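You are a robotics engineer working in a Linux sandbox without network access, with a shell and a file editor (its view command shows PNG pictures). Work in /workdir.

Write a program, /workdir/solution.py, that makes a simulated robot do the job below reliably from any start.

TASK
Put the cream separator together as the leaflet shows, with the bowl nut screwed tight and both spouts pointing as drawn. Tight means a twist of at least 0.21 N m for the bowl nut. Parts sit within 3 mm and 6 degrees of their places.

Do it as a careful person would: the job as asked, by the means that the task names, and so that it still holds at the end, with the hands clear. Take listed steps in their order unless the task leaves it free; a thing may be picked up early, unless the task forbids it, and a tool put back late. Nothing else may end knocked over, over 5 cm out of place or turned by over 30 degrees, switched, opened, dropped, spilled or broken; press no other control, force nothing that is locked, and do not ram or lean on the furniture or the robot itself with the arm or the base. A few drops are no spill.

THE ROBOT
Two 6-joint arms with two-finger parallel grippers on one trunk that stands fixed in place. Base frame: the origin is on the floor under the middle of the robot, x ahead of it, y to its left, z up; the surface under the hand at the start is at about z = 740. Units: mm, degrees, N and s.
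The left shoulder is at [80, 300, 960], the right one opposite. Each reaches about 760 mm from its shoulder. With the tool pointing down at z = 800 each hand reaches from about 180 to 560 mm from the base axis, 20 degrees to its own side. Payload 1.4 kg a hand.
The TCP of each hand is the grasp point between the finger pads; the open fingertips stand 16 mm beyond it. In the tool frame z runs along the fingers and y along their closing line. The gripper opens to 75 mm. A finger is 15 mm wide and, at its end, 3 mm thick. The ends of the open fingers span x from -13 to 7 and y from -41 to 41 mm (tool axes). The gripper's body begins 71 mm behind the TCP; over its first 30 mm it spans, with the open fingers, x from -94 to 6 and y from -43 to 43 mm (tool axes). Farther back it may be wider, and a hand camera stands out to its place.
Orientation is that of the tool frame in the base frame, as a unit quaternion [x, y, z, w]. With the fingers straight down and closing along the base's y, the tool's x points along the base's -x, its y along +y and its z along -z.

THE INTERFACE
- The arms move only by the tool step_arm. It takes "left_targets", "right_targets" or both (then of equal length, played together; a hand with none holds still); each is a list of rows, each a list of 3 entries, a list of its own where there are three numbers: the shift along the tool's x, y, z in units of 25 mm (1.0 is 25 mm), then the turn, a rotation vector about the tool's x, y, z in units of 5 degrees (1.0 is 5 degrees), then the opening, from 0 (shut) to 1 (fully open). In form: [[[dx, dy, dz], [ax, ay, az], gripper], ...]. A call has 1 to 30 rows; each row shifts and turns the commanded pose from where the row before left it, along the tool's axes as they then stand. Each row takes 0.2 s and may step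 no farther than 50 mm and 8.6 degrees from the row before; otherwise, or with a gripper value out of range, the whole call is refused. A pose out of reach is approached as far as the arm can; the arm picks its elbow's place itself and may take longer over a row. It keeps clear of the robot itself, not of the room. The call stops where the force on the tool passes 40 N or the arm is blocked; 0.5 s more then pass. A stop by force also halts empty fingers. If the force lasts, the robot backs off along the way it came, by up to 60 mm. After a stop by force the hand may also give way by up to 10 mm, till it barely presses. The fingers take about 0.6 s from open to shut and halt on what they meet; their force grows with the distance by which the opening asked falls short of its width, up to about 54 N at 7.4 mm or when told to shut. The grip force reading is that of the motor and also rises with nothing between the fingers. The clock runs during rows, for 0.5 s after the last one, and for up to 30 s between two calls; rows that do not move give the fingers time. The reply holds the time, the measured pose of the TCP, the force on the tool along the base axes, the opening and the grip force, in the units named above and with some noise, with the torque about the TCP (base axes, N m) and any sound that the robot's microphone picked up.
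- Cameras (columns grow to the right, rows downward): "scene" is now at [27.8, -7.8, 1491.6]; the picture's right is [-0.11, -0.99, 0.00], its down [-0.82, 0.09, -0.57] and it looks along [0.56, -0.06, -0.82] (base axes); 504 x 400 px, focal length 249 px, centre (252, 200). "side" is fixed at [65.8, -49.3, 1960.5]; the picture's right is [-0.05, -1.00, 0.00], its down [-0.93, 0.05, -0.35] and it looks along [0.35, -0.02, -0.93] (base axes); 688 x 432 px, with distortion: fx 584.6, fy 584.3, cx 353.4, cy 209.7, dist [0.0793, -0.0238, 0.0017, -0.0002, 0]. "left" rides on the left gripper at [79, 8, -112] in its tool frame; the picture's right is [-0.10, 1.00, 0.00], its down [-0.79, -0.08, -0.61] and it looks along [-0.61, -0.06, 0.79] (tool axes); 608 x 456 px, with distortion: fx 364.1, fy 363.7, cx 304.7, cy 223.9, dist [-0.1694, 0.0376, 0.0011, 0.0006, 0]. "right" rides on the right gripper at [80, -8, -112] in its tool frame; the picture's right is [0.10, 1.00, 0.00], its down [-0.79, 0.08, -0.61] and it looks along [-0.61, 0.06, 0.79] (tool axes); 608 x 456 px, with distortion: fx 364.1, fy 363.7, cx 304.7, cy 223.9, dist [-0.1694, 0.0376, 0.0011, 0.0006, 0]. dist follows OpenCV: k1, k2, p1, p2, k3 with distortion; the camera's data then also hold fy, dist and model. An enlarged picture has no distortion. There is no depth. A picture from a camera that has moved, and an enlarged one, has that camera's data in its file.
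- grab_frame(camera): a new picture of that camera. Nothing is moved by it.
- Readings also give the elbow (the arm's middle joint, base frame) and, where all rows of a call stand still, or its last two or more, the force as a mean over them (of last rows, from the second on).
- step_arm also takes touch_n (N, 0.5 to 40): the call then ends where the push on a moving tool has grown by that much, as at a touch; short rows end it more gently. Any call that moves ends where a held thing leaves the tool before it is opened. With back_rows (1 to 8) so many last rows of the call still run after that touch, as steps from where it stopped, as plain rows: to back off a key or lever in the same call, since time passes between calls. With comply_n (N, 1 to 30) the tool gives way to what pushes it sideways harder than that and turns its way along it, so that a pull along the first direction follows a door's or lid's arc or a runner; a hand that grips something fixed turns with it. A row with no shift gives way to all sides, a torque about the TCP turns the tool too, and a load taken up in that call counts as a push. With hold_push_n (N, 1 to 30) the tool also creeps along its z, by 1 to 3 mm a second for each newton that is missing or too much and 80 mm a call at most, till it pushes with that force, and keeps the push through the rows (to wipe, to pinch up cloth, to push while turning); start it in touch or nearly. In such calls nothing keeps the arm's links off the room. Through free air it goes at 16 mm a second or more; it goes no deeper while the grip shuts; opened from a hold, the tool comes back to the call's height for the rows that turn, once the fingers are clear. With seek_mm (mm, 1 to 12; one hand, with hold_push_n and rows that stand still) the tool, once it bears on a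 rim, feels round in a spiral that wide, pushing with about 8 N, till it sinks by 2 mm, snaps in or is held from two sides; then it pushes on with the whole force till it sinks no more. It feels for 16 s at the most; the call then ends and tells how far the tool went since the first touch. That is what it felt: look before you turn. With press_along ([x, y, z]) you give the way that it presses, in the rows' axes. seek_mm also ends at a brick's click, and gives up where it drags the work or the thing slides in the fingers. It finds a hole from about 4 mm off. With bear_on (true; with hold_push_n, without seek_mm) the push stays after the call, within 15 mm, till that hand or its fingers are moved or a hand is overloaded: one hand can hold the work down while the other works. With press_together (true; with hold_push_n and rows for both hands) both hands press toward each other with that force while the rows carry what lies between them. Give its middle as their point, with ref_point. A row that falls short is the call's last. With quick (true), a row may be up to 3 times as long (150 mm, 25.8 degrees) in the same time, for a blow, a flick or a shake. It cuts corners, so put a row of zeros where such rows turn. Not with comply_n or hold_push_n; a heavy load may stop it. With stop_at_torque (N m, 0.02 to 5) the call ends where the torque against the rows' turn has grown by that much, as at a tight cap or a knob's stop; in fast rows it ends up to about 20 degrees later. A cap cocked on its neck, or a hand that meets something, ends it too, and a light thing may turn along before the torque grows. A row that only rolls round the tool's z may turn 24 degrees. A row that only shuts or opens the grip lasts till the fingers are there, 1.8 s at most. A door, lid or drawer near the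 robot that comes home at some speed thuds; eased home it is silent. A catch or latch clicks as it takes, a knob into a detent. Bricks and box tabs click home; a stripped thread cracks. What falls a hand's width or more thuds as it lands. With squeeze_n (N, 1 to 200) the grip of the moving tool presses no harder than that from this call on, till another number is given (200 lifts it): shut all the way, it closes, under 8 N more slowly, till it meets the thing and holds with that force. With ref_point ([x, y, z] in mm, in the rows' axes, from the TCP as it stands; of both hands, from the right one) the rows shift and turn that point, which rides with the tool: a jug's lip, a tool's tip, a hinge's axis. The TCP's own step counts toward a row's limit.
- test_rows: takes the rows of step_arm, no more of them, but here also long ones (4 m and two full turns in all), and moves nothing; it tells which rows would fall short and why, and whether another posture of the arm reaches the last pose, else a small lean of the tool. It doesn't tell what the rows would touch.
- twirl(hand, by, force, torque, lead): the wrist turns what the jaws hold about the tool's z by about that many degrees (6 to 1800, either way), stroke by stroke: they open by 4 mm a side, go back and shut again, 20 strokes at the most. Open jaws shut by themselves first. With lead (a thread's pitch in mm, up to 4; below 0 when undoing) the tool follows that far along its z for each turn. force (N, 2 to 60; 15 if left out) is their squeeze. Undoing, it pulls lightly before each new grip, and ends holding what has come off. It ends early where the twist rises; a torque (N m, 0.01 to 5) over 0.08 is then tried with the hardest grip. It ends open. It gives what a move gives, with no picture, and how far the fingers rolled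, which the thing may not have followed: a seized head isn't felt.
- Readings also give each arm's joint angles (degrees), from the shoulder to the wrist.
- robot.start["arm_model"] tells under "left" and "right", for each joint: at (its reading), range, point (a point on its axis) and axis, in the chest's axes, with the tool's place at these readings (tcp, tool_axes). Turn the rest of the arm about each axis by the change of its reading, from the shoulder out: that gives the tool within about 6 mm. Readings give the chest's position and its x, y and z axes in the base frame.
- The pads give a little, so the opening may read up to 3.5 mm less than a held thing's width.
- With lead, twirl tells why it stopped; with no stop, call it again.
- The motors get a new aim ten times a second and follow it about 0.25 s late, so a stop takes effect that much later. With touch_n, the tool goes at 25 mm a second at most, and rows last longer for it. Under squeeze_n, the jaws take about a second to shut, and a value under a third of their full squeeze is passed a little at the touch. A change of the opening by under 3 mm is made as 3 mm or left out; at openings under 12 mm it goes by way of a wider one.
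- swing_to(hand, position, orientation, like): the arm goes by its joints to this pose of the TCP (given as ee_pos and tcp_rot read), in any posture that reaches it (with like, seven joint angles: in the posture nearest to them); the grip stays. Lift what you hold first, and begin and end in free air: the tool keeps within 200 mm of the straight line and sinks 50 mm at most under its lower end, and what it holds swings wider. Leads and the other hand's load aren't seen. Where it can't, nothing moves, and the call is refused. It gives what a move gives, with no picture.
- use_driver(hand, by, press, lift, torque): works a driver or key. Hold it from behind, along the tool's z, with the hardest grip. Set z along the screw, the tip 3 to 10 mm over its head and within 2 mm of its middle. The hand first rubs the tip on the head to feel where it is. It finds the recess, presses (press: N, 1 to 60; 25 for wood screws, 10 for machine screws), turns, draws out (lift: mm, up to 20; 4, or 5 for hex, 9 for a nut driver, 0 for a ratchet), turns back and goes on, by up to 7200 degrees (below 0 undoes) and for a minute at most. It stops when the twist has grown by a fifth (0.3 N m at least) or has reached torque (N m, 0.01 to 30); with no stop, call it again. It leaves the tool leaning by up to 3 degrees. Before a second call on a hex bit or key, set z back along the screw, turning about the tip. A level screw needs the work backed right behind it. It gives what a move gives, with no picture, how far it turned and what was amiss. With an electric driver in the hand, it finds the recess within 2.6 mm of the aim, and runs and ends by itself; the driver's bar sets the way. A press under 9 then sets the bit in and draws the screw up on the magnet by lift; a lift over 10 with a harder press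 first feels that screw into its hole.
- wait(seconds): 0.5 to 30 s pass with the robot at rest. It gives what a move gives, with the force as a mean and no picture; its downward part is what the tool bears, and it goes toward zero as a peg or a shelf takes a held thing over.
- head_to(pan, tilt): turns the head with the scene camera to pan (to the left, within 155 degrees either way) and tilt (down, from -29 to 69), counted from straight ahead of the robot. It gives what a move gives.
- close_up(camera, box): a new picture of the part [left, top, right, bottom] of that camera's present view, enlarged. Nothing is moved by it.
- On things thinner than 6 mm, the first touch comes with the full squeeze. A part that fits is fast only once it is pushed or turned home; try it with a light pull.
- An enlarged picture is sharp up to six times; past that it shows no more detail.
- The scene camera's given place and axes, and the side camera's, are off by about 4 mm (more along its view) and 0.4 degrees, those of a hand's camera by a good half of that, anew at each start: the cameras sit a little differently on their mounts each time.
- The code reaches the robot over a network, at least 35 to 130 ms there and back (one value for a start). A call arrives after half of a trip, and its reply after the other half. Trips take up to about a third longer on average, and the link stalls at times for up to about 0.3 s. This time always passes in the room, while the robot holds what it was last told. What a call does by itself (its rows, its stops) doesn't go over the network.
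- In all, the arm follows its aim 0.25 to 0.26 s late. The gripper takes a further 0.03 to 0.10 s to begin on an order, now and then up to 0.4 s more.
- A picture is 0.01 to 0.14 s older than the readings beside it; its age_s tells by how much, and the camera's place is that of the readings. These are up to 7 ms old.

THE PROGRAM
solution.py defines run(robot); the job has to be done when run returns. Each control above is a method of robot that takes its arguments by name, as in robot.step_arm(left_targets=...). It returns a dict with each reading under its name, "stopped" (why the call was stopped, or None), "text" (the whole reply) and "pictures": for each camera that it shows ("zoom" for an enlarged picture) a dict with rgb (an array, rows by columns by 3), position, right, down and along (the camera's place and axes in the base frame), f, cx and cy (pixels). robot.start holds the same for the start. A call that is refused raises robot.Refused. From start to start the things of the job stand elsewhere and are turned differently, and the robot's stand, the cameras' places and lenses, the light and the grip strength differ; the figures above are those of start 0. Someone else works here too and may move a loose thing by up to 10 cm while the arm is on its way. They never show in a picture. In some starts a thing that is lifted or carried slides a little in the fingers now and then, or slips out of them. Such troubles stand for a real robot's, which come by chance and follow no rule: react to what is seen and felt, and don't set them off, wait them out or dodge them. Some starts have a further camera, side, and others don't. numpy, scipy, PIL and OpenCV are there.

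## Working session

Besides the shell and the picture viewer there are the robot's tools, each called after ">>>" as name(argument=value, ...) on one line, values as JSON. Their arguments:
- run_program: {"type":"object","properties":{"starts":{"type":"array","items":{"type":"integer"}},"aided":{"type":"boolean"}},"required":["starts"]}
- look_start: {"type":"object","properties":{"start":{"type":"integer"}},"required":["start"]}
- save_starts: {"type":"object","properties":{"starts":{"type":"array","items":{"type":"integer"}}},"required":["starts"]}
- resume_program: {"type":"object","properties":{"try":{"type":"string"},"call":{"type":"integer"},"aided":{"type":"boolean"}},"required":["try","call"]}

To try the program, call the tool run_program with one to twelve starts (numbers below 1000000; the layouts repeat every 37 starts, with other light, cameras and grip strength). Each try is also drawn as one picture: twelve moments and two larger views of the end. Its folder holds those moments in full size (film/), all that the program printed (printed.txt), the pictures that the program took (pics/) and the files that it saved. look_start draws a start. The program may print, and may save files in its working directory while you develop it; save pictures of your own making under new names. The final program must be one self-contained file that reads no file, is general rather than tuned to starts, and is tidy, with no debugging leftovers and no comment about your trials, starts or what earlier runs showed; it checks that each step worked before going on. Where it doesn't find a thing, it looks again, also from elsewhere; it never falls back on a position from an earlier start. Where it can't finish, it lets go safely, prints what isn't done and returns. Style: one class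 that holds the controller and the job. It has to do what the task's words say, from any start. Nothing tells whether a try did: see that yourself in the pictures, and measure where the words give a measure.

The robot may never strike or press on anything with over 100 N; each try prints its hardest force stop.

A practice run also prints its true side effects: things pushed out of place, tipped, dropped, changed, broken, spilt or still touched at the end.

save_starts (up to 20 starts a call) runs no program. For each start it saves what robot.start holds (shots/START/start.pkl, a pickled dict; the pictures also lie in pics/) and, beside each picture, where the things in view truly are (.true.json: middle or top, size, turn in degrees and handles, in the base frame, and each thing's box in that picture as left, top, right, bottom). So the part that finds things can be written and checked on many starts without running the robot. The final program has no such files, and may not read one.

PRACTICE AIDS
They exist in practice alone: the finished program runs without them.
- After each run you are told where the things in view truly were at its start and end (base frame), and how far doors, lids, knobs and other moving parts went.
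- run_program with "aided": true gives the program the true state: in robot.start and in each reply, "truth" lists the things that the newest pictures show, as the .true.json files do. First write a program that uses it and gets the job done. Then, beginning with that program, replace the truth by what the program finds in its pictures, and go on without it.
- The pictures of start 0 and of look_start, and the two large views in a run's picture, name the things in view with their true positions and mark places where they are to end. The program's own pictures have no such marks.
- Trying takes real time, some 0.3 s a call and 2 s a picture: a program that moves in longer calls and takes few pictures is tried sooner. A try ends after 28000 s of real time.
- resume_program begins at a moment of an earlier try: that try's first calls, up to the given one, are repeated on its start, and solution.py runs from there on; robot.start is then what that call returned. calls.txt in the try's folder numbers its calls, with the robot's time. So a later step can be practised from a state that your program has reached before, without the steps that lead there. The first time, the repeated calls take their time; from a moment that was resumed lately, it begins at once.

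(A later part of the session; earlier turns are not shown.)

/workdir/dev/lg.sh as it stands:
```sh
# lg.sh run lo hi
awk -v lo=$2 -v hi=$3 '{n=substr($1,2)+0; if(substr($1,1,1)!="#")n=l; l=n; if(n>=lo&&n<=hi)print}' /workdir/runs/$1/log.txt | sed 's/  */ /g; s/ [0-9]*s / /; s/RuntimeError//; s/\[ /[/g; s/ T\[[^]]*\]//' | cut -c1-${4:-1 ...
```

```bash
cd /workdir; cat src/d_parts.py; cat dev/cv.py; cat dev/pl.py
```

```text
# ------------------------------------------------------------------ handling


def handling(kind, height, point, width, opening, force, seat, caught, stops,
             wall=0.0, drop=0.0, tilts=(15, 70), twist=0, play=0.0, weight=0.0, heading=None):
    """How a part is taken and fitted.

    It is gripped at a height over its foot, with a point of the tool, across its axis or on
    a wall at that radius. Its foot pauses at the stops, stays on the stack once it is caught,
    and is let go a drop above its seat; these heights count from the table. Fitting may take
    a twist and leaves some play. A heading counts from the base's.
    """
    return Record(**locals())


HANDLING = {way.kind: way for way in (
    handling("bottom", 34, (1, 0, 8), 14, 42, 200, 106, 115, [126], twist=65),
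    handling("ring", 2, (2, 0, 12), 4, 15, 10, 110.5, 126, [192, 131], wall=29.6, drop=11, tilts=(10, 45)),
    handling("cone", 20, (0, 0, 8), 21, 45, 25, 122.8, 140, [188]),
    handling("disc", 1, (2, 0, 10), 52, 66, 18, 124, 157, [188, 160], drop=3, tilts=(5, 45)),
    handling("neck", 17.5, (2, 0, 10), 27, 45, 18, 144.6, 157, [188, 160], tilts=(5, 55)),
    handling("hood", 53.5, (2, 0, 9), 35, 55, 30, 114.8, 128, [190, 138]),
    handling("nut", 7.5, (3, 0, 11), 32, 48, 14, 185, 186.2, [194, 192], tilts=(5, 45), twist=70),
    handling("milk", 53.5, (0, 0, 10), 4, 17, 200, 105, 110, [192, 119], wall=54.3, play=0.7, weight=0.6, heading=90),
    handling("cream", 27, (0, 0, 8), 4, 18, 200, 157, 162, [192, 171], wall=54.3, play=0.9, weight=0.4, heading=-90),
    handling("chamber", 33, (-1, 0, 7), 4, 20, 200, 184, 189, [198], wall=54.3, play=1.3, weight=0.4),
    handling("float", 20.5, (2, 0, 10), 14, 34, 20, 193.8, 200, [232, 210], tilts=(5, 55), play=1.5),
    handling("tank", 71, (-3, 0, 3), 4, 22, 200, 220, 225, [260, 234], wall=86.5, play=1.5, weight=2.0),
    handling("plug", 81, (1, 0, 8), 18, 38, 25, 229.6, 244.5, [260, 255], drop=10.5, tilts=(15, 85), play=1.5),
)}
# Where a part that lies upside down is gripped across its whole width.
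RIMS = {"cone": 1, "neck": 1, "hood": 12, "float": 5}
PITCH = 2.0
NUT_TRAVEL = 11.3
TIGHT = 0.38
# Shifting a part in a figure of eight, unlike in a circle, leaves the one below it unturned.
WIGGLE = [rot(angle * UP)[:, 0] for angle in (60, 0, -60, 120, 180, 240)]


def sunk(way, tool):
    """How far the fingertips, the fingers' roots or the camera would reach into the table."""
    corners = np.r_[box((-4.5, 6.5), (-way.width / 2, way.width / 2), [15]), box([-97], (-43, 43), [-50]), [(99, 0, -99)]]
    return max(0, TABLE - apply(tool, corners)[:, 2].min())


def grasp(way, place, heading, tilt, side=0):
    """The tool's pose for gripping a part; heading and tilt count as if the part stood upright."""
    return unturned(place) @ slanted(way.height * UP, heading, tilt) @ pose((0, side * way.wall, 0) - np.array(way.point))


def approach(way, tool, steep=False):
    """The tool's poses for a look at a part, just above it, and in its grasp as far as the table allows."""
    tool = raised(tool, sunk(way, tool))
    above = raised(tool, min(SHAPES[way.kind].height - way.height + 17, 36))
    return raised(above, 25) if steep else above @ pose((0, 0, -45)), above, tool


def delivery(way, tool, foot, fitting):
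    """The tool's poses for bringing a part to a foot, working it there and drawing back."""
    twisted = [swung(tool, foot, -way.twist)] if fitting and way.twist else []
    return [raised(tool, TABLE + way.stops[0] + 10 - foot[2] if fitting else 40), *twisted, *approach(way, tool)]
from tb2 import *
import sys
g=lambda v:','.join('%.2f'%x for x in v)
D=[]
for d in [(37,s) for s in (71,72,73,74,75,76,77,79,81,82)]+[(34,s) for s in (37,39,42,43,44,45,46,47,48,49)]:
    L=[l.split() for l in open(RD(d)+'/log.txt') if l[0]=='#'];T={m:tr for m,tr,h in loads(RD(d)+'/truth.pkl')}
    c=[int(l[0][1:]) for l in L if l[2]=='centre'][0];X=[]
    for n,tg,b in SN(d):
        if tg=='fit' and c<=n:
            A,(V,t)=load(b)
            if not t.hand:continue
            for v in V:pic(d,v.lens)
            tr={NAMES[x['name']]:foot(x) for x in T[n]};X.append((d,n,b,[v.lens['rgb'] for v in V],{k:(tr[k]-tr['bottom'])[:2] for k in tr}))
    D+=X[:1]+X[1:][-2:]
def test(name,f):
    E=[];t0=time.time()
    for d,n,b,I,tr in D:
        A,(V,t)=load(b)
        for v,i in zip(V,I):v.lens['rgb']=i
        W=[v for v in V if v.camera!=t.hand];lm=[p for p in A.stack if p.kind not in('ring','disc')]
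        f(A,V,W,lm,t)
        w=A.where(t);t.hand=None;locate(t,w,(2,2,0,2,2,2));A.fit(W,[t],[t.change],4);A.fit(W,[t],[t.change],2)
        E.append([(spot(A.stack[i])-spot(A.base))[:2]-tr[A.stack[i].kind] for i in(14,15,16)]+[(spot(t)-spot(A.stack[18]))[:2],tr['chamber']])
    E=np.array(E);print(name,'%.1fs'%((time.time()-t0)/len(D)),*['| %s m %s s %s mx %.1f'%(k,g(E[:,i].mean(0)),g(E[:,i].std(0)),norm(E[:,i],axis=1).max()) for i,k in ((1,'cr'),(2,'ch'),(3,'pl-ta'))],'gain',g([1+np.polyfit(E[:,4,j],E[:,2,j],1)[0] for j in(0,1)]),flush=True);return E
from tb2 import *
import sys
g=lambda v:','.join('%.1f'%x for x in v)
for s in eval(sys.argv[2]):
    d=(int(sys.argv[1]),s);L=[l.split() for l in open(RD(d)+'/log.txt') if l[0]=='#'];T={m:tr for m,tr,h in loads(RD(d)+'/truth.pkl')}
    c=[int(l[0][1:]) for l in L if l[2]=='centre'][0];e=[int(l[0][1:]) for l in L if l[2:4]==['accept','plug']][0]
    print(s,*[l[4:8] for l in L if l[2:4]==['put_on','plug']][0],[' '.join(l[9:]) for l in L if l[2:4]==['see','plug'] and int(l[0][1:])<c][-1])
    R=[]
    for n,tg,b in SN(d):
        if tg=='fit' and c<=n<=e:
            A,(V,t)=load(b)
            for v in V:pic(d,v.lens)
            w=A.where(t);t.hand=None;locate(t,w,(4,4,0,2,2,2));A.fit(V,[t],[t.change],4);A.fit(V,[t],[t.change],2);p=placed(t);b=spot(A.base);ta=A.stack[18]
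            tr={x['name']:np.array(x['centre'][:2]) for x in T[n]}
            R.append('  %d bel %s lean %s | mid %s | foot-ta %s | ta %s | ch %s true %s fl %s'%(n,g(np.degrees(w[:2,2])),g(np.degrees(p[:2,2])),g((apply(p,45*UP)-b)[:2]),g(spot(t)-spot(ta)),g(spot(ta)-b),g((spot(A.stack[16])-b)[:2]),(tr['float chamber']-tr['bowl bottom']).astype(int),(tr['float']-tr['bowl bottom']).astype(int)))
    print('\n'.join(R if len(sys.argv)>3 else R[:1]+R[1:][-2:]))
```

```bash
cd /workdir; sed -n 255,287p src/j_job.py; cat src/g_move.py
```

```text
    def tuck_in(self, ring):
        """Stroke a ring that rides on the rim of the bowl's bottom inward, with the shut fingers."""
        seat = self.seat("ring")
        offset = (spot(ring) - seat) * (1, 1, 0)
        outward = unit(offset - 20 * placed(ring)[:3, 2] * (1, 1, 0))

        def poses(heading):
            track = ((31 + norm(offset), 75), (31 + norm(offset), 16), (31 + norm(offset), 4), (27, 4))
            return [slanted(seat + radius * outward + height * UP, heading, 25) @ pose((-5, 0, -16)) for radius, height in track]

        hand, heading = self.handiest(0, range(-180, 180, 10), poses)
        high, above, touch, inside = poses(heading)
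        self.reach(hand, high, 0)
        self.look_at_stack(ring)
        self.close_in(hand, (high, above), (5, 0, 16))
        for goal in (touch, inside, above, high):
            self.line(hand, goal, 3)

    def accept(self, thing):
        """Count a part as fitted if it is seen in its place; the nut is first screwed down."""
        offset, play = self.measure_fitted(thing), thing.way.play
        rim = offset[2] + min(thing.form.radius, 52) * np.radians(lean(placed(thing)))
        if thing.kind == "nut" and self.started(thing):
            self.screw_down(thing)
        elif norm(offset[:2]) < 2.5 + 1.5 * play and rim < 2.6 and abs(self.amiss(thing)) < 3:
            thing.sway = spot(thing) - spot(self.stack[-1])
            locate(thing, pose(self.seat(thing.kind), yaw(placed(thing)) * UP), (0, 0, 3 * (thing.kind in POINTED), play, play, 0))
        else:
            return False
        self.stack.append(thing)
        return True

    # -------------------------------------------------------------- the nut

    # -------------------------------------------------------------- moving

    def solve(self, hand, tool):
        """The joint readings at which the tool truly has a pose; None beyond the arm's range."""
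        arm = self.arms[hand]
        angles = inverse(hand, inv(self.root(hand)) @ tool)
        if angles is None:
            return None
        angles = angles - arm.zero.value - arm.slack.value
        angles = angles - (FLEX + arm.sag.value) * gravity(chain(hand, angles))
        return angles if room(angles) > -4 else None

    def clearance(self, hand, path, opening, load=None, ignore=()):
        """For each posture, the least gap between the hand with its load and all else, up to 40 mm."""
        balls = hand_balls(hand, opening)
        if load is not None:
            skin = apply(placed(load), np.vstack([surface(load.form, int(5 * load.form.radius)), *load.form.blocks]))
            balls = np.r_[balls, np.c_[skin, np.zeros(len(skin))]]
        as_read = [chain(hand, angles) for angles in path]
        true = [self.true_chain(hand, angles, gravity(frames)) for angles, frames in zip(path, as_read)]
        radii, gaps = np.tile(np.r_[balls[:, 3], 45], (len(path), 1)), np.full((len(path), len(balls) + 1), 40.0)
        # The robot keeps clear of itself by its readings.
        for chains, things in ((as_read, self.fixtures), (true, without(self.things, *map(self.held, HANDS), *ignore))):
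            points = np.array([np.r_[apply(frames[-1], balls[:, :3]), frames[3:4, :3, 3]] for frames in chains])
            for thing in things:
                local = apply(inv(placed(thing)), points)
                near = norm(local - thing.form.middle, axis=2) < thing.form.bound + radii + gaps
                if near.any():
                    gaps[near] = np.minimum(gaps[near], distance(thing.form, local[near]) - radii[near])
        return np.minimum(gaps, np.where(radii > 5, points[..., 2] - radii - TABLE, 40)).min(1)

    def rows(self, hand, path):
        """The rows that lead the command through joint postures, none of them too long."""
        rows, last = [], forward(hand, self.arms[hand].command)
        for tool in (forward(hand, angles) for angles in path):
            count = int(max(norm((tool - last)[:3, 3]) / 48, norm(rotvec(inv(last) @ tool)) / 8.4)) + 1
            for between in [blend(last, tool, (i + 1) / count) for i in range(count)]:
                step, last = inv(last) @ between, between
                rows.append([(step[:3, 3] / 25).tolist(), (rotvec(step) / 5).tolist(), self.arms[hand].opening / SPAN])
        return rows

    def send(self, hand, path, **options):
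        """Command joint postures in turn. A stop on the way is a trouble."""
        arm = self.arms[hand]
        rows, before, start = self.rows(hand, path), arm.command, arm.angles
        for first in range(0, len(rows), 30):
            self.reply = self.robot.step_arm(**{hand + "_targets": rows[first:first + 30]}, **options)
            stopped, short = self.reply["stopped"], "out of reach" in self.reply["text"]
            if stopped or short:
                break
        arm.angles, arm.command = read_joints(self.reply, hand), np.array(path[-1])
        self.track_friction(arm, np.diff([before, *path], axis=0), arm.angles - start)
        if stopped or short:
            arm.command, arm.play = arm.angles.copy(), np.zeros(6)
        if stopped and "left the tool" in stopped:
            self.forget(self.held(hand))
        if stopped or short and norm((forward(hand, path[-1]) - forward(hand, arm.angles))[:3, 3]) > 8:
            raise Trouble(stopped or "the arm fell short")

    @staticmethod
    def track_friction(arm, commanded, moved):
        """Note how far the command leads each joint within its friction, and on which side its gears bear."""
        moves = []
        for step in commanded:
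            play = np.clip(arm.play + step, -STICTION, STICTION)
            moves.append(step - play + arm.play)
            arm.play = play
        moves[0] = moves[0] + moved - sum(moves)
        for move in moves:
            arm.lash = np.clip(arm.lash + move / 0.2, -1, 1)
        arm.play = np.where(abs(moves[-1]) > 0.12, np.sign(moves[-1]) * STICTION, arm.play)

    def follow(self, hand, path):
        """Move the joints by as much as a path does, taking up their friction where they reverse."""
        arm = self.arms[hand]
        origin, play, commands = arm.command - arm.play - path[0], arm.play, []
        for last, angles in zip(path, path[1:]):
            play = np.clip(play + 8 * STICTION * (angles - last), -STICTION, STICTION)
            commands.append(origin + angles + play)
        self.send(hand, commands)

    def trace(self, hand, tools):
        path = [self.solve(hand, tool) for tool in tools]
        if any(angles is None for angles in path):
            raise Trouble("a pose is out of reach")
        self.follow(hand, path)

    def line(self, hand, goal, step=8.0):
        """Move the tool straight to a pose."""
        self.trace(hand, straight(self.tool(hand), goal, step))

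    def carry(self, thing, places):
        """Move a held part through poses, the first of them its present one."""
        self.trace(thing.hand, [place @ inv(placed(thing)) for place in places])

    def settle(self, hand, goal, point, tolerance=0.7, tries=10):
        """Edge a point of the tool up to its goal, each time with the few joints that help most. Returns what is left."""
        arm, weights = self.arms[hand], np.array([1.5, 1.5, 1, 1, 1, 0.7])
        masks, spent = grid(*[(0, 1)] * 6), np.zeros(3)
        for _ in range(tries):
            tool = self.tool(hand)
            error = np.r_[rotvec(goal @ inv(tool)), apply(goal, point) - apply(tool, point)]
            if norm(error[3:5]) < tolerance and abs(error[5]) < 1.5 * tolerance and norm(error[:3]) < max(1, tolerance):
                break
            frames = chain(hand, arm.angles)
            slope = jacobian(frames, apply(frames[-1], point))
            slopes = slope * weights[:, None] * masks[:, None]
            moves = np.linalg.solve(slopes.mT @ slopes + 0.15 * np.eye(6), (slopes.mT @ (error * weights))[..., None])
            costs = (((slopes @ moves)[..., 0] - error * weights) ** 2).sum(1)
            moves = moves[..., 0]
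            move = 0.8 * moves[np.argmin(costs + (0.15 * moves**2 + 0.04 * masks + 0.08 * (moves * arm.play < 0)).sum(1))]
            self.send(hand, [arm.command + move + (move != 0) * (np.sign(move) * STICTION - arm.play)])
            spent += slope[3:] @ move - apply(self.tool(hand), point) + apply(tool, point)
            if norm(spent) > 10:
                break
        return apply(goal, point) - apply(self.tool(hand), point)

    def route(self, hand, goal):
        """A path to a posture that rises clear of everything, stepping aside at either end where something is overhead."""
        arm = self.arms[hand]

        def path(rise, *sidesteps):
            ends = [shifted(hand, end, shift) for end, shift in zip((arm.angles, goal), sidesteps)]
            return paced(hand, [arm.angles, ends[0], *(lifted(hand, end, *rise) for end in ends), ends[1], goal])

        @cache
        def cost(choice):
            gaps = self.clearance(hand, path(*choice), max(arm.opening, self.reply[hand + "_opening"]), self.held(hand))
            return len(gaps) + ((40 - gaps) ** 3).sum() / 300 + ((15 - gaps).clip(0) ** 2).sum() + 2 * norm(choice[1:], axis=1).sum()

        choice = (RISES[0], SIDESTEPS[0], SIDESTEPS[0])
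        for index, variants in ((0, RISES), (1, SIDESTEPS), (2, SIDESTEPS), (0, RISES)):
            choice = min(((*choice[:index], variant, *choice[index + 1:]) for variant in variants), key=cost)
        return path(*choice)

    def travel(self, hand, goal):
        if goal is None:
            raise Trouble("a pose is out of reach")
        arm, path = self.arms[hand], self.route(hand, goal)
        arm.slack = self.fresh_slack()
        self.follow(hand, path)
        if self.held(hand) is None:
            arm.command = arm.angles + np.clip(arm.command - arm.angles, -STICTION - 0.3, STICTION + 0.3)

    def parked(self, hand):
        return abs(self.arms[hand].angles - PARK[hand]).max() < 6

    def park(self, hand):
        if not self.parked(hand):
            self.travel(hand, PARK[hand])
        if self.arms[hand].opening > NARROW:
            self.work_fingers(hand, NARROW)

    def held(self, hand):
        return next((thing for thing in self.things if thing.hand == hand), None)

    def forget(self, thing):
        self.things, self.stack = without(self.things, thing), without(self.stack, thing)

    def work_fingers(self, hand, opening, force=200):
        """Open or shut the fingers and wait until they stand still."""
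        arm = self.arms[hand]
        arm.opening = float(opening)
        for _ in range(5):
            before = self.reply[hand + "_opening"]
            self.send(hand, [arm.command], squeeze_n=force)
            if min(abs(self.reply[hand + "_opening"] - np.array([before, opening]))) < 0.7:
                break
        return self.reply[hand + "_opening"]
```

```bash
cd /workdir/dev; python pl.py 37 "(71,72,73,74,75,76,77,79,81,82)" all; grep -n "tank\|plug\|chamber\|\"float\|\"milk\|\"cream" ../src/b_shapes.py
```

```text
71 l t50 s0 h-60 0.8 -1.1 261.5] lean [-1.6 0.9] d [ 0.2 -0.2 0.4] 1
  1021 bel 0.1,0.5 lean -0.8,-0.1 | mid -2.7,0.7 | foot-ta -0.0,0.1,9.9 | ta -2.0,0.6,220.7 | ch -0.8,-0.1 true [0 0] fl [2 1]
  1030 bel -0.5,0.9 lean -1.3,1.2 | mid -1.7,-1.2 | foot-ta 0.9,-0.6,9.9 | ta -1.6,-1.6,220.8 | ch -0.5,-1.1 true [ 1 -1] fl [2 0]
  1038 bel -0.8,1.2 lean -1.3,1.0 | mid -1.0,-1.1 | foot-ta -0.2,-0.4,10.0 | ta 0.2,-1.5,220.7 | ch -0.4,-1.3 true [ 1 -2] fl [2 0]
  1045 bel -1.0,0.7 lean -0.8,0.6 | mid -1.6,-1.0 | foot-ta -0.7,0.1,9.9 | ta -0.3,-1.5,220.7 | ch -0.2,-1.5 true [ 1 -2] fl [2 0]
72 l t50 s0 h-70 0.1 -0.8 260.3] lean [0.1 0.1] d [-0.9 -0.2 0.2] 0
  1053 bel 0.5,-0.1 lean 0.7,0.4 | mid -1.7,2.3 | foot-ta -2.3,2.7,10.0 | ta 0.0,-0.7,220.1 | ch -0.5,0.9 true [1 2] fl [1 2]
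  1062 bel 0.3,0.1 lean 0.1,0.6 | mid -0.5,1.5 | foot-ta 0.2,0.2,9.6 | ta -0.7,0.8,220.4 | ch -0.4,0.9 true [1 2] fl [1 2]
  1067 bel 0.1,0.3 lean 0.8,0.4 | mid -1.0,0.9 | foot-ta -1.3,0.0,11.0 | ta -0.3,0.6,221.0 | ch -0.3,0.7 true [1 1] fl [1 1]
  1074 bel 0.0,0.2 lean 0.0,0.1 | mid -1.4,1.4 | foot-ta -0.1,1.2,9.6 | ta -1.3,0.1,220.4 | ch -0.3,0.6 true [1 1] fl [1 1]
73 l t45 s0 h-60 -1. 1.4 259.6] lean [-0.4 0.1] d [0.2 0. 0.1] 0
  1086 bel 0.3,0.2 lean -0.1,0.2 | mid -3.8,2.2 | foot-ta -2.1,0.0,10.1 | ta -1.7,2.1,220.0 | ch -1.4,1.2 true [-2  2] fl [-2  1]
  1095 bel 0.5,0.1 lean 0.4,-0.1 | mid 0.7,0.6 | foot-ta 1.6,-0.5,9.5 | ta -1.2,1.2,219.9 | ch 0.3,-0.6 true [1 1] fl [0 0]
  1104 bel 0.5,-0.0 lean 0.3,-0.1 | mid 1.0,0.5 | foot-ta 1.3,0.1,10.1 | ta -0.6,0.4,221.2 | ch 0.7,-0.8 true [2 0] fl [ 1 -1]
  1111 bel 0.7,0.2 lean 0.7,-0.1 | mid 0.9,1.1 | foot-ta 0.4,0.7,10.3 | ta -0.0,0.4,221.4 | ch 1.3,-0.5 true [2 0] fl [ 1 -1]
  1120 bel 0.8,0.1 lean 1.3,-0.6 | mid 0.1,1.2 | foot-ta -1.5,1.3,10.2 | ta 0.6,0.3,221.0 | ch 1.1,-0.0 true [2 1] fl [1 0]
  1127 bel 0.9,-0.0 lean 0.7,-0.0 | mid -1.7,2.1 | foot-ta -1.5,0.7,9.8 | ta -0.8,1.3,220.3 | ch 0.1,-0.1 true [1 2] fl [0 1]
74 r t40 s0 h-20 -1.4 1.6 260.3] lean [ 0.6 -0.2] d [-1. -0.1 0.7] 1
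  968 bel -0.2,-0.0 lean -0.0,-0.8 | mid -4.1,1.2 | foot-ta -2.3,0.9,11.6 | ta -1.7,1.0,220.0 | ch -1.0,0.9 true [-1  1] fl [0 2]
  977 bel -0.3,0.0 lean 0.1,-0.9 | mid -2.4,-1.7 | foot-ta -2.2,0.8,11.5 | ta -0.3,-1.8,220.4 | ch -0.7,-0.6 true [0 0] fl [0 1]
  986 bel -0.6,-0.2 lean 0.1,-0.8 | mid -2.0,-0.9 | foot-ta -2.2,0.9,11.7 | ta 0.2,-1.1,220.1 | ch 0.2,-0.2 true [0 0] fl [1 1]
  993 bel 0.1,-0.1 lean 0.3,0.1 | mid -0.8,-1.2 | foot-ta -1.7,-0.0,11.8 | ta 0.7,-1.3,219.8 | ch 0.2,-0.1 true [0 0] fl [1 1]
75 r t45 s0 h20 1.1 2.8 259.4] lean [0. 0.] d [-0.3 0.4 -0.1] 0
  1036 bel 0.4,0.1 lean 0.9,-0.2 | mid -2.1,-1.9 | foot-ta -4.4,-2.0,10.3 | ta 1.6,0.3,220.1 | ch -1.2,-1.2 true [-1 -1] fl [-1 -2]
  1045 bel 0.4,0.1 lean 0.9,-0.1 | mid -2.0,-1.5 | foot-ta -4.2,-1.9,10.1 | ta 1.5,0.5,220.2 | ch -1.2,-1.1 true [-1 -1] fl [-1 -2]
  1053 bel 0.4,0.1 lean 0.1,-0.4 | mid -2.0,-1.0 | foot-ta -3.2,-1.5,10.2 | ta 1.1,0.8,220.7 | ch -1.3,-0.9 true [-1 -1] fl [-1 -1]
  1056 bel 0.4,0.1 lean 0.8,-0.2 | mid -2.6,-1.0 | foot-ta -4.2,-1.9,10.2 | ta 1.0,1.1,220.8 | ch -1.4,-0.9 true [-1 -1] fl [-1 -1]
  1059 bel 0.4,0.1 lean 0.8,-0.2 | mid -2.8,-0.9 | foot-ta -4.4,-2.0,10.2 | ta 1.0,1.2,220.8 | ch -1.4,-0.9 true [-1 -1] fl [-1 -1]
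  1062 bel 0.4,0.1 lean 0.9,-0.2 | mid -2.8,-0.9 | foot-ta -4.4,-2.0,10.2 | ta 0.9,1.2,220.8 | ch -1.4,-0.9 true [-1 -1] fl [-1 -1]
  1065 bel 0.4,0.1 lean 0.9,-0.2 | mid -2.8,-0.9 | foot-ta -4.4,-2.0,10.2 | ta 1.0,1.2,220.8 | ch -1.4,-0.9 true [-1 -1] fl [-1 -1]
  1074 bel 0.3,-0.0 lean -0.0,-0.3 | mid -3.9,-1.6 | foot-ta -3.9,-1.9,9.9 | ta 0.0,0.5,221.5 | ch -1.6,-0.6 true [-1 -1] fl [-2 -1]
  1081 bel 0.2,-0.2 lean 0.1,-0.2 | mid -4.2,-1.9 | foot-ta -3.5,-1.1,10.1 | ta -0.8,-0.6,220.3 | ch -1.8,-0.7 true [-1 -1] fl [-2 -1]
76 l t45 s0 h-60 -0.4 -0.5 260. ] lean [ 0.3 -0.1] d [-0.2 -0.5 -0.1] 0
  1102 bel -0.3,0.1 lean -0.4,0.6 | mid -0.6,-0.7 | foot-ta -0.4,-0.4,10.9 | ta 0.1,-0.7,220.3 | ch 0.3,-1.3 true [ 2 -1] fl [ 2 -1]
  1109 bel -0.6,0.3 lean -0.5,1.0 | mid -1.5,1.5 | foot-ta -1.1,0.7,10.8 | ta 0.0,0.0,220.3 | ch 0.2,-1.0 true [1 0] fl [1 0]
  1116 bel -1.6,1.1 lean -1.9,1.2 | mid -1.5,1.9 | foot-ta -0.1,0.6,11.5 | ta 0.0,0.4,219.3 | ch -0.0,-0.2 true [1 0] fl [1 1]
77 r t40 s0 h-40 3.4 -2. 260.8] lean [-0.1 -0.1] d [-0.1 -0. -0.1] 0
  977 bel 0.0,0.2 lean 0.2,0.1 | mid 1.0,-1.6 | foot-ta -0.8,0.1,9.7 | ta 1.6,-1.9,220.3 | ch 1.7,-0.9 true [ 2 -1] fl [ 3 -1]
  984 bel -0.4,0.2 lean -0.5,0.2 | mid -2.0,0.6 | foot-ta -2.6,1.0,10.0 | ta 1.0,-0.5,220.5 | ch -0.3,1.1 true [0 1] fl [1 1]
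  988 bel -0.4,0.2 lean -0.4,0.2 | mid -3.8,-0.4 | foot-ta -3.9,-1.3,10.2 | ta 0.5,0.8,220.3 | ch -2.1,0.4 true [-2  0] fl [-1  1]
  997 bel -0.6,0.0 lean -0.5,0.0 | mid -4.4,-0.6 | foot-ta -3.6,-0.9,9.6 | ta -0.4,0.3,221.0 | ch -2.2,0.0 true [-2  0] fl [-1  0]
  1006 bel -0.7,-0.2 lean -0.5,-0.2 | mid -4.1,-1.3 | foot-ta -3.9,-0.9,9.8 | ta 0.1,-0.2,220.8 | ch -2.3,0.1 true [-2  0] fl [-1  0]
  1011 bel -0.8,-0.2 lean -0.7,-0.2 | mid -2.8,-1.1 | foot-ta -2.3,-0.1,9.2 | ta 0.1,-0.9,220.8 | ch -2.0,0.0 true [-2  0] fl [-1  0]
  1018 bel -0.9,-0.5 lean -0.1,-0.3 | mid -1.4,-0.9 | foot-ta -0.8,-0.4,8.3 | ta -0.5,-0.3,221.2 | ch -1.9,0.2 true [-2  0] fl [-1  0]
  1025 bel -1.0,-0.3 lean -0.9,-0.3 | mid -3.2,0.2 | foot-ta -0.8,0.2,10.1 | ta -1.7,0.2,220.4 | ch -2.0,0.2 true [-2  0] fl [-1  0]
79 r t45 s0 h50 -1.1 1.4 259.4] lean [ 0.1 -0.3] d [-0.2 0.3 0.2] 0
  1032 bel 0.4,0.7 lean 0.2,-0.1 | mid -2.7,-1.5 | foot-ta -0.7,-1.0,9.0 | ta -2.2,-0.4,220.7 | ch -2.6,-0.8 true [-2 -1] fl [-2  0]
  1039 bel 0.0,0.3 lean -0.9,-1.2 | mid 0.5,-0.6 | foot-ta 2.4,0.8,9.0 | ta -1.2,-0.5,220.8 | ch -1.1,0.1 true [-1  0] fl [0 1]
  1046 bel 0.2,0.0 lean -0.6,-1.4 | mid 0.1,-1.4 | foot-ta -0.0,0.7,9.6 | ta 0.6,-1.0,220.5 | ch 0.5,-0.6 true [1 0] fl [2 1]
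  1053 bel 0.3,-0.7 lean 0.1,-0.8 | mid 1.3,-1.2 | foot-ta -1.0,-1.1,9.8 | ta 2.3,0.6,220.7 | ch 1.8,-0.5 true [2 0] fl [3 1]
81 r t35 s0 h30 -2.2 1.5 260.5] lean [-0.2 -0.1] d [ 0.3 -0.1 0.1] 0
  982 bel -0.0,-0.4 lean 0.1,-0.3 | mid -1.7,2.3 | foot-ta 0.3,0.6,9.7 | ta -2.0,2.0,220.3 | ch -1.3,2.1 true [-1  2] fl [-1  2]
  991 bel 0.3,-0.8 lean 0.8,-0.3 | mid -0.3,-0.6 | foot-ta -0.3,0.1,9.8 | ta -0.7,-0.4,220.1 | ch 0.3,0.4 true [0 1] fl [0 1]
  998 bel 0.0,-0.8 lean -0.0,-0.8 | mid -0.1,-1.0 | foot-ta 0.3,0.4,10.0 | ta -0.5,-0.7,220.0 | ch -0.1,0.7 true [0 1] fl [0 1]
82 r t40 s0 h-30 0.8 -0.8 261. ] lean [0. 0.2] d [-0.3 -0.4 -0. ] 0
  1185 bel 0.4,0.1 lean 0.9,-0.3 | mid -0.6,-2.4 | foot-ta -0.6,-0.3,9.9 | ta -0.8,-1.9,220.8 | ch 1.0,-0.5 true [2 0] fl [2 0]
  1193 bel -0.4,-0.2 lean 0.1,-0.4 | mid -2.3,0.4 | foot-ta -0.5,-0.3,9.8 | ta -1.9,0.9,221.2 | ch -0.1,0.8 true [1 1] fl [1 2]
  1202 bel -0.5,-0.8 lean -0.1,-1.2 | mid -1.8,-0.5 | foot-ta -0.4,-0.1,10.0 | ta -1.3,0.5,221.2 | ch -0.7,1.6 true [0 2] fl [1 2]
  1210 bel -0.6,-1.2 lean -0.1,-1.6 | mid -0.2,-2.1 | foot-ta -0.3,-0.1,10.0 | ta 0.2,-0.8,221.2 | ch 0.4,0.3 true [1 1] fl [2 1]
  1219 bel -1.0,-1.6 lean -0.3,-1.9 | mid 0.1,-2.1 | foot-ta -0.4,0.0,10.1 | ta 0.7,-0.7,221.1 | ch 0.9,0.6 true [2 1] fl [2 1]
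  1228 bel -1.5,-2.3 lean -0.7,-2.6 | mid -0.5,-1.3 | foot-ta -0.4,0.3,10.1 | ta 0.5,0.4,221.5 | ch 0.9,0.5 true [2 1] fl [2 1]
  1235 bel -1.8,-2.8 lean -1.6,-2.8 | mid -1.3,-1.3 | foot-ta -0.4,-0.0,11.3 | ta 0.3,0.9,220.6 | ch 0.8,0.7 true [2 1] fl [2 1]
6:PERCH = {"disc": 23, "neck": 23, "ring": 9, "plug": 16}
8:PARTS = ("bottom", "ring", "cone") + ("disc",) * 7 + ("neck", "hood", "nut", "milk", "cream", "chamber", "float", "tank", "plug")
9:SEARCH_ORDER = ("tank", "milk", "cream", "chamber", "float", "plug", "disc", "neck", "bottom", "hood", "cone", "ring", "nut")
13:POINTED = {"base": 16, "rest": 90, "milk": 180, "cream": 180}
88:    "milk": spout("blue", 58.5, [(52.6, 41), (24.5, 54.6), (25, 51.7), (48, 40.3)], 38, 31.2),
89:    "cream": spout("yellow", 33.5, [(52.6, 14.5), (21.7, 19.5), (21.8, 17), (48, 13)], 12, 3.1),
90:    "chamber": cup("white", 42.6, [(52.6, 9.3), (34, 9.3), (34, 18.5), (31, 18.5), (31, 9.3), (4.3, 9.3), (4.5, 6.5), (48, 6.5)]),
91:    "float": shape("orange", [(0, 0), (26.4, 0), (29, 2.6), (29, 9.6), (26, 12.6), (7, 12.6), (7, 24.6), (5.5, 26.1), (0, 26.1)]),
92:    "tank": shape("steel", [(47.8, 0), (49.6, 0), (52, 3.1), (52, 6.5), (56.2, 6.5), (65.1, 12.3), (73.8, 21.3), (80.9, 33), (85.3, 48),
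96:    "plug": shape("green", [(0, 0), (3.5, 0), (5.5, 4), (5.5, 17), (10, 17), (10, 18.8), (4.4, 22.9), (4.5, 67.4), (9, 71.5),
```

```bash
cd /workdir/dev; sh lg.sh 037_start82 1170 1500 170 | head -70; cat r2.py; cat mk.sh; grep -n "STIFFNESS\|STICTION" ../src/a_geo.py
```

```text
#1170 at [0.5 -1.8 251.9] lean [-0.2 0.1] F[0.5 -0.4 -0.3] o17.1
#1171 at [1.1 -1. 250.5] lean [-0.3 -0. ] F[2.8 1.7 1.8] o17.1
#1172 at [0.6 -1.4 246.1] lean [0.1 0.1] F[-0.2 0.6 -0.2] o17.1
#1173 at [0.3 -1.4 241.6] lean [0.2 0.1] F[1.5 0.9 2.3] o17.1
#1174 lower -> True
#1174 press_home plug 24
#1175 work_fingers right 0 -> 16.80
#1176 push [-0.6 -1.2 240. ] lean [-0.5 -0.2] F[1. -0.7 9.7] o16.8
#1177 push [-2.9 -2.3 237.6] lean [-0.4 -0.3] F[-1.2 -1. 14. ] o16.8
#1178 push [-5.1 -3.1 224.9] lean [1.5 0.5] F[0.7 0. 17.2] o16.8
#1179 push [-6.7 -3.8 220.2] lean [2.2 0.8] F[2. -0.3 22. ] o16.8
#1180 push [-3.3 -2.9 226.9] lean [1.1 0.4] F[0.1 -0.2 11. ] o16.9
#1181 push [-0.2 -1.5 230.4] lean [0.2 0. ] F[1.6 -0.4 -0.8] o16.8
#1181 centre plug
#1185 tank [-0.8 -1.9 220.8] lean [0.5 0.5]
#1185 stack [0.1 0.1 -0. ] [-0.2 -0.5 -0.2] mi [0.1 0.2] -0.7 cr [0.4 0.2] -0.3 ch [1. -0.5] fl [0.4 0.5] ta [-0.8 -1.9]
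#1190 settle 5 [0.2 -0.2 -0. ] [0.2 0.2 -0. ]
#1193 tank [-1.9 0.9 221.2] lean [0.3 0.3]
#1193 stack [-0. 0. 0.2] [0.1 -0.2 0.1] mi [0.1 0. ] -0.6 cr [-0. 0.8] -0.4 ch [-0.1 0.8] fl [0.4 0.5] ta [-1.9 0.9]
#1199 settle 6 [0.5 0.3 -0.1] [-0.2 -0.2 -0.1]
#1202 tank [-1.3 0.5 221.2] lean [0.2 0.3]
#1202 stack [-0.1 -0.1 -0. ] [-0.3 1. 0.1] mi [0. 0.] -0.6 cr [-0.2 1.1] -0.6 ch [-0.7 1.6] fl [0.4 0.5] ta [-1.3 0.5]
#1207 settle 5 [-0.3 -0.3 -0.5] [-0. -0.1 0.1]
#1210 tank [0.2 -0.8 221.2] lean [0.3 0.2]
#1210 stack [0. 0. -0.] [-0.2 0.2 -0.2] mi [0. 0.1] -0.6 cr [-0.1 1. ] -0.5 ch [0.4 0.3] fl [0.4 0.5] ta [0.2 -0.8]
#1216 settle 6 [-1. -0.1 -0.2] [-0.3 0.1 -0.2]
#1219 tank [0.7 -0.7 221.1] lean [0.4 0.2]
#1219 stack [0. 0. -0.1] [0.2 -0.5 0.1] mi [0. 0.1] -0.6 cr [0.2 0.9] -0.3 ch [0.9 0.6] fl [0.4 0.5] ta [0.7 -0.7]
#1225 settle 6 [-0.7 -0.6 -0.5] [-0.4 0.1 0. ]
#1228 tank [0.5 0.4 221.5] lean [-0. -0.]
#1228 stack [0. 0. 0.] [0.1 -0.1 0.1] mi [-0.1 0.1] -0.6 cr [0.1 0.9] -0.3 ch [0.9 0.5] fl [0.4 0.5] ta [0.5 0.4]
#1229 let_go plug
#1230 work_fingers right 38 -> 37.80
#1235 stack [-0.1 -0.1 -0. ] [0.7 0.4 0.9] mi [-0.2 0. ] -0.6 cr [0.1 0.8] -0.4 ch [0.8 0.8] fl [0.4 0.5] ta [0.1 1.4]
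#1235 see plug pic1236 0.48 0.58 0.48 [0. 0.9 231.9] lean [-1.8 -2.8]
#1235 accept plug -> False
#1235 plan plug -> r t45 s0 h30 y40 c1.9
#1235 grip plug r t45 s0 h30 y40 c1.9
#1239 stack [0.1 0.1 0. ] [-0.1 -1.1 -0.7] mi [-0.2 0. ] -0.5 cr [0.1 0.8] -0.4 ch [0.9 0.7] fl [0.4 0.5] ta [-0. 0.7]
#1239 see plug pic1240 0.49 0.55 0.51 [0.1 0.9 231.5] lean [-1.9 -2.8]
#1243 settle 3 [0.4 -0.6 -0.5] [-0.1 -0. -0. ]
#1245 settle 1 [-0.2 -0.3 -1.2] [-0.1 0.3 -0. ]
#1247 work_fingers right 0 25 -> 16.90
#1247 put_on plug r t45 s0 h30 y40 c1.9
#1247 press_home plug 28
#1248 work_fingers right 0 -> 16.90
#1249 push [-1.1 -0. 229.1] lean [-1.8 -2.6] F[-1.9 -0.1 10.1] o16.9
#1250 push [-3.5 -1.4 226.3] lean [-1.2 -2.3] F[-2.6 0.3 16.1] o16.8
#1251 push [-6. -1.8 218.3] lean [-0.2 -1.8] F[1.2 0.4 23.5] o16.8
#1252 push [-6.7 -2.7 216.4] lean [-0.1 -1.7] F[0.7 0.4 27. ] o16.8
#1253 push [-2.9 -1.5 226.1] lean [-1.4 -2.2] F[-2.4 -1.5 16. ] o16.8
#1254 push [0.6 0.5 231. ] lean [-2.4 -2.7] F[-0.5 0. 1.9] o16.8
#1254 centre plug
#1258 tank [0.6 0.9 220.5] lean [0.1 0.3]
#1258 stack [0. 0.1 0. ] [-0.1 0.6 -0. ] mi [-0.1 0. ] -0.6 cr [0.2 0.8] -0.4 ch [1. 0.8] fl [0.4 0.5] ta [0.6 0.9]
#1263 settle 5 [-1.8 -1.8 -0. ] [-0.4 0.4 -0.3]
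#1266 tank [-0.2 0.8 221.2] lean [0.2 0.2]
#1266 stack [0.1 0.1 -0. ] [-0. -0.6 -0.1] mi [-0.2 0.1] -0.6 cr [0.3 0.9] -0.3 ch [1.1 0.6] fl [0.4 0.5] ta [-0.2 0.8]
#1270 settle 4 [0.5 0.1 -0.5] [0.1 -0.1 0.1]
#1273 tank [-1.1 1.2 221.4] lean [0.1 0.1]
#1273 stack [-0.1 -0.1 0.1] [-0.4 1.4 0.2] mi [-0. -0.] -0.6 cr [-0.1 0.7] -0.6 ch [-0.3 0.1] fl [0.4 0.5] ta [-1.1 1.2]
#1277 settle 4 [0.4 0.1 -0.2] [0. 0. 0.]
#1280 tank [-2. 1.4 221.4] lean [0.2 0. ]
#1280 stack [-0. -0. 0.] [-0.5 1. 0.1] mi [0. -0.3] -0.6 cr [-0. 0.5] -0.5 ch [-0.4 -0. ] fl [0.4 0.5] ta [-2. 1.4]
#1286 settle 6 [0.6 0. 0. ] [-0.4 -0. 0.1]
#1289 tank [-1.5 0.1 221. ] lean [0.5 0.5]
#1289 stack [0.1 0. -0. ] [-0.2 0.5 0.2] mi [0.1 -0.2] -0.6 cr [0. 0.5] -0.6 ch [-0.2 -0.4] fl [0.4 0.5] ta [-1.5 0.1]
#1294 settle 5 [0.2 -0.2 -0. ] [-0.1 0.2 -0.4]
#1297 tank [-0.8 -0.1 220.8] lean [0.5 0.5]
#1297 stack [-0. -0. 0.] [-0. -0.1 -0.1] mi [0. -0.2] -0.6 cr [0.1 0.3] -0.8 ch [-0.1 -0.8] fl [0.4 0.5] ta [-0.8 -0.1]
def run(robot):
    A=resume(robot,*RES) if RES else Dbg(robot)
    try:
        if not RES:A.survey();A.log('missing',A.missing(),spot(A.base),bearing(placed(A.base)[:,0]))
        for k in PARTS[len(A.stack)-1:UPTO]:
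            if k=='disc' and 'FORCES' in globals():HANDLING[k].force=FORCES[(len(A.stack)+int(spot(A.base)[0]*10))%len(FORCES)]
            A.install(k)
        A.clear_hands();A.snap('parked')
        if UPTO>30:A.check_spouts()
        A.close_view('scene',A.seat('plug')+30*UP,40)
    except Exception:A.log(traceback.format_exc())
    A.snap('end');print('fitted',len(A.stack)-1)
cd /workdir/dev; (cat ../src/[a-z]_*.py dbg.py; echo "RES=None;UPTO=99"; echo "$2"; cat $1) > ../solution.py; python -m pyflakes ../solution.py 2>/dev/null | head
108:STICTION = np.array([0.08, 0.55, 0.25, 0.15, 0.2, 0.15])
110:STIFFNESS = np.radians([80, 80, 80, 10, 10, 10])
```

```bash
cd /workdir; cat src/h_plan.py
```

```text
    # -------------------------------------------------------------- planning

    def seat(self, kind):
        """Where the foot of the next part of a kind belongs: on the axis, drawn toward that of the topmost cup."""
        below = sum(thing.kind == kind for thing in self.stack)
        cup_offset = spot([thing for thing in self.stack if thing.form.radius > 50][-1]) - spot(self.base)
        return spot(self.base) + cup_offset * (0.7, 0.7, 0) + (HANDLING[kind].seat + 3 * below) * UP

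    def amiss(self, thing):
        """The turn that would point a spout as drawn."""
        heading = thing.way.heading
        return 0 if heading is None else wrap(yaw(placed(self.base)) + heading - yaw(self.where(thing)))

    def goal(self, thing, plan, height=None):
        """The pose in which a plan leaves a part on the stack, or the same at another height over the table."""
        foot = self.seat(thing.kind) + thing.way.drop * UP
        return pose(np.r_[foot[:2], TABLE + height] if height else foot, yaw(plan.place) * UP)

    def effort(self, hand, tools):
        """How awkward the poses are for the arm, and its postures there."""
        path = []
        for tool in tools:
            path.append(self.solve(hand, tool))
            if path[-1] is None or room(path[-1]) < 0 or path[-1][2] > 60 or spare_reach(path[-1]) < 2:
                return np.inf, path
        return max((angles[5] / 70) ** 2 + 2 * np.exp(-room(angles) / 5) + 4 * np.exp(-spare_reach(angles) / 15) for angles in path), path

    def crowding(self, path, hand, thing, least):
        """How tight the hand's room is at these postures, with its fingers open round a part."""
        gap = self.clearance(hand, path, thing.way.opening, ignore=[thing]).min()
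        bulky = thing.kind in POINTED or lean(placed(thing)) > 10
        if gap < least or bulky and self.clearance(hand, path, thing.way.opening).min() < least - 4:
            return np.inf
        return 5 * np.exp((least - gap) / 6)

    def takes(self, thing, hand, tilt, side, cramped):
        """The headings from which a hand reaches a part where it is."""
        for heading in range(-180, 180, 5 if cramped else 10):
            tool = grasp(thing.way, placed(thing), heading, tilt, side)
            shallow, slope = sunk(thing.way, tool), abs(tool[2, 1])
            if shallow < 6.5 and slope < 0.4:
                effort, path = self.effort(hand, approach(thing.way, tool, cramped))
                stale = sum((old.hand, old.side) == (hand, side) and abs(old.heading - heading) < 25 for old in self.tried)
                if effort < np.inf:
                    yield Record(cost=effort + shallow + 6 * slope + 1.5 * stale, heading=heading, path=path, tool=inv(placed(thing)) @ tool)

    def puts(self, thing, hand, tilt, side, foot, fitting):
        """The poses in which a hand can let go of a part at a foot. A toppled one may be left tipped or lying."""
        turn, safe, tips = fitting * self.amiss(thing), safe_tip(thing.form), [0]
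        if not fitting and lean(placed(thing)) > 40:
            tips = [0, safe / 3, 2 * safe / 3, safe] * int(safe > 0) + [LYING.get(thing.kind, 90)]
        for tip, heading in product(tips, range(-180, 180, 10)):
            place = tipped(thing.form, foot, heading, np.copysign(tip, tilt))
            tool = grasp(thing.way, place, heading + turn, tilt, side)
            fall = sunk(thing.way, tool)
            effort, path = self.effort(hand, delivery(thing.way, raised(tool, fall), foot, fitting))
            if tip >= 90:
                effort += 25 + 20 * abs(place[:3, 2] @ unit((foot - SHOULDER[hand]) * (1, 1, 0)) + 0.35)
            if effort < np.inf and fall < 50:
                yield Record(cost=effort + tip / 20 + fall / 5, heading=heading, path=path, place=place @ pose(turn=turn * UP))

    def options(self, thing, foot, fitting, cramped):
        """The pairs of a take and a put with the same grasp, and their costs so far."""
        way, facing = thing.way, yaw(placed(thing))
        first, last = way.tilts if fitting else (-180, 175) if lean(placed(thing)) > 40 else (-15, way.tilts[1])
        for hand, tilt, side in product(HANDS, range(first, last + 1, 5), (1, -1) if way.wall else (0,)):
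            takes = list(self.takes(thing, hand, tilt, side, cramped))
            for put, take in product(self.puts(thing, hand, tilt, side, foot, fitting) if takes else (), takes):
                amiss = fitting and way.heading is not None and abs(wrap(put.heading - take.heading))
                yield Record(cost=take.cost + put.cost + min(((tilt - 20) / 20) ** 2, 6.5) + 5 * (amiss > 0) + amiss / 30,
                             hand=hand, tilt=tilt, side=side, heading=take.heading, tool=take.tool, fitting=fitting, cramped=cramped,
                             place=put.place @ pose(turn=(facing + put.heading - take.heading) * UP), paths=(take.path, put.path))

    def best_option(self, thing, free_spot=None):
        """The best way to take a part to its seat, or else to a free spot where it can be gripped anew."""
        fitting = free_spot is None
        foot = self.seat(thing.kind) + thing.way.drop * UP if fitting else free_spot
        for cramped in (False, True):
            best, tight = Record(cost=np.inf), {}
            for option in sorted(self.options(thing, foot, fitting, cramped), key=lambda option: option.cost):
                if option.cost > best.cost - 0.5:
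                    break
                for path, least in zip(option.paths, (-2 if cramped else 2, -4 if fitting else 0)):
                    if id(path) not in tight and option.cost < np.inf:
                        tight[id(path)] = self.crowding(path, option.hand, thing, least)
                    option.cost += tight.get(id(path), 0)
                best = min(best, option, key=lambda option: option.cost)
            if best.cost < np.inf:
                return best
        return None

    def free_spots(self, thing):
        """Empty pegs for an upright disc and bare table for other parts, the handiest first."""
        if thing.kind == "disc" and lean(self.where(thing)) <= 40:
            spots = [foot for rack in self.things if rack.kind == "rack" for foot in apply(placed(rack), PEGS + PERCH["disc"] * UP)]
            others, margin = self.loose(), 5
        else:
            spots = apply(placed(self.base), grid(range(-140, 141, 40), range(-400, 401, 40), [0]))
            others, margin = without(self.things, thing), 50
        spots = [foot for foot in spots if all(
            distance(other.form, apply(inv(placed(other)), [foot + 10 * UP])) > thing.form.radius + margin for other in others)]
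        return sorted(spots, key=lambda foot: norm(abs(foot[:2]) - (440, 230)) + 0.3 * norm(foot - self.where(thing)[:3, 3]))

    def plan(self, thing):
        plan, known = self.best_option(thing), placed(thing)
        for foot in [] if plan else self.free_spots(thing)[:8]:
            self.believe(thing, pose(foot, yaw(known) * UP))
            onward = lean(known) > 40 or self.best_option(thing)
            self.believe(thing, known)
            plan = onward and self.best_option(thing, foot)
            if plan:
                break
        if not plan:
            self.forget(thing)
            raise Trouble("there is no way to grip it")
        return plan

    def revise(self, thing, plan):
        """Keep a plan within reach of a part that has shifted in the fingers: turn it otherwise, or set it aside."""
        others = [] if self.on_axis(thing) else [(pose(foot), False) for foot in self.free_spots(thing)[:8]]
        for (place, fitting), turn in product([(plan.place, plan.fitting)] + others, sorted(steps(180, 10), key=abs)):
            place = swung(place, place[:3, 3], turn)
            path = [self.solve(thing.hand, tool) for tool in delivery(thing.way, place @ inv(placed(thing)), place[:3, 3], fitting)]
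            if all(angles is not None for angles in path) and self.clearance(thing.hand, path, thing.way.opening).min() > -9:
                plan.place, plan.fitting = place, fitting
                return

    def handiest(self, opening, variants, poses):
        """The hand and the variant whose poses are the easiest to reach and the clearest of all else."""
        def cost(pair):
            effort, path = self.effort(pair[0], poses(pair[1]))
            return effort if effort == np.inf else effort + np.exp(-self.clearance(pair[0], path, opening) / 3).sum()

        return min(product(HANDS, variants), key=cost)
```

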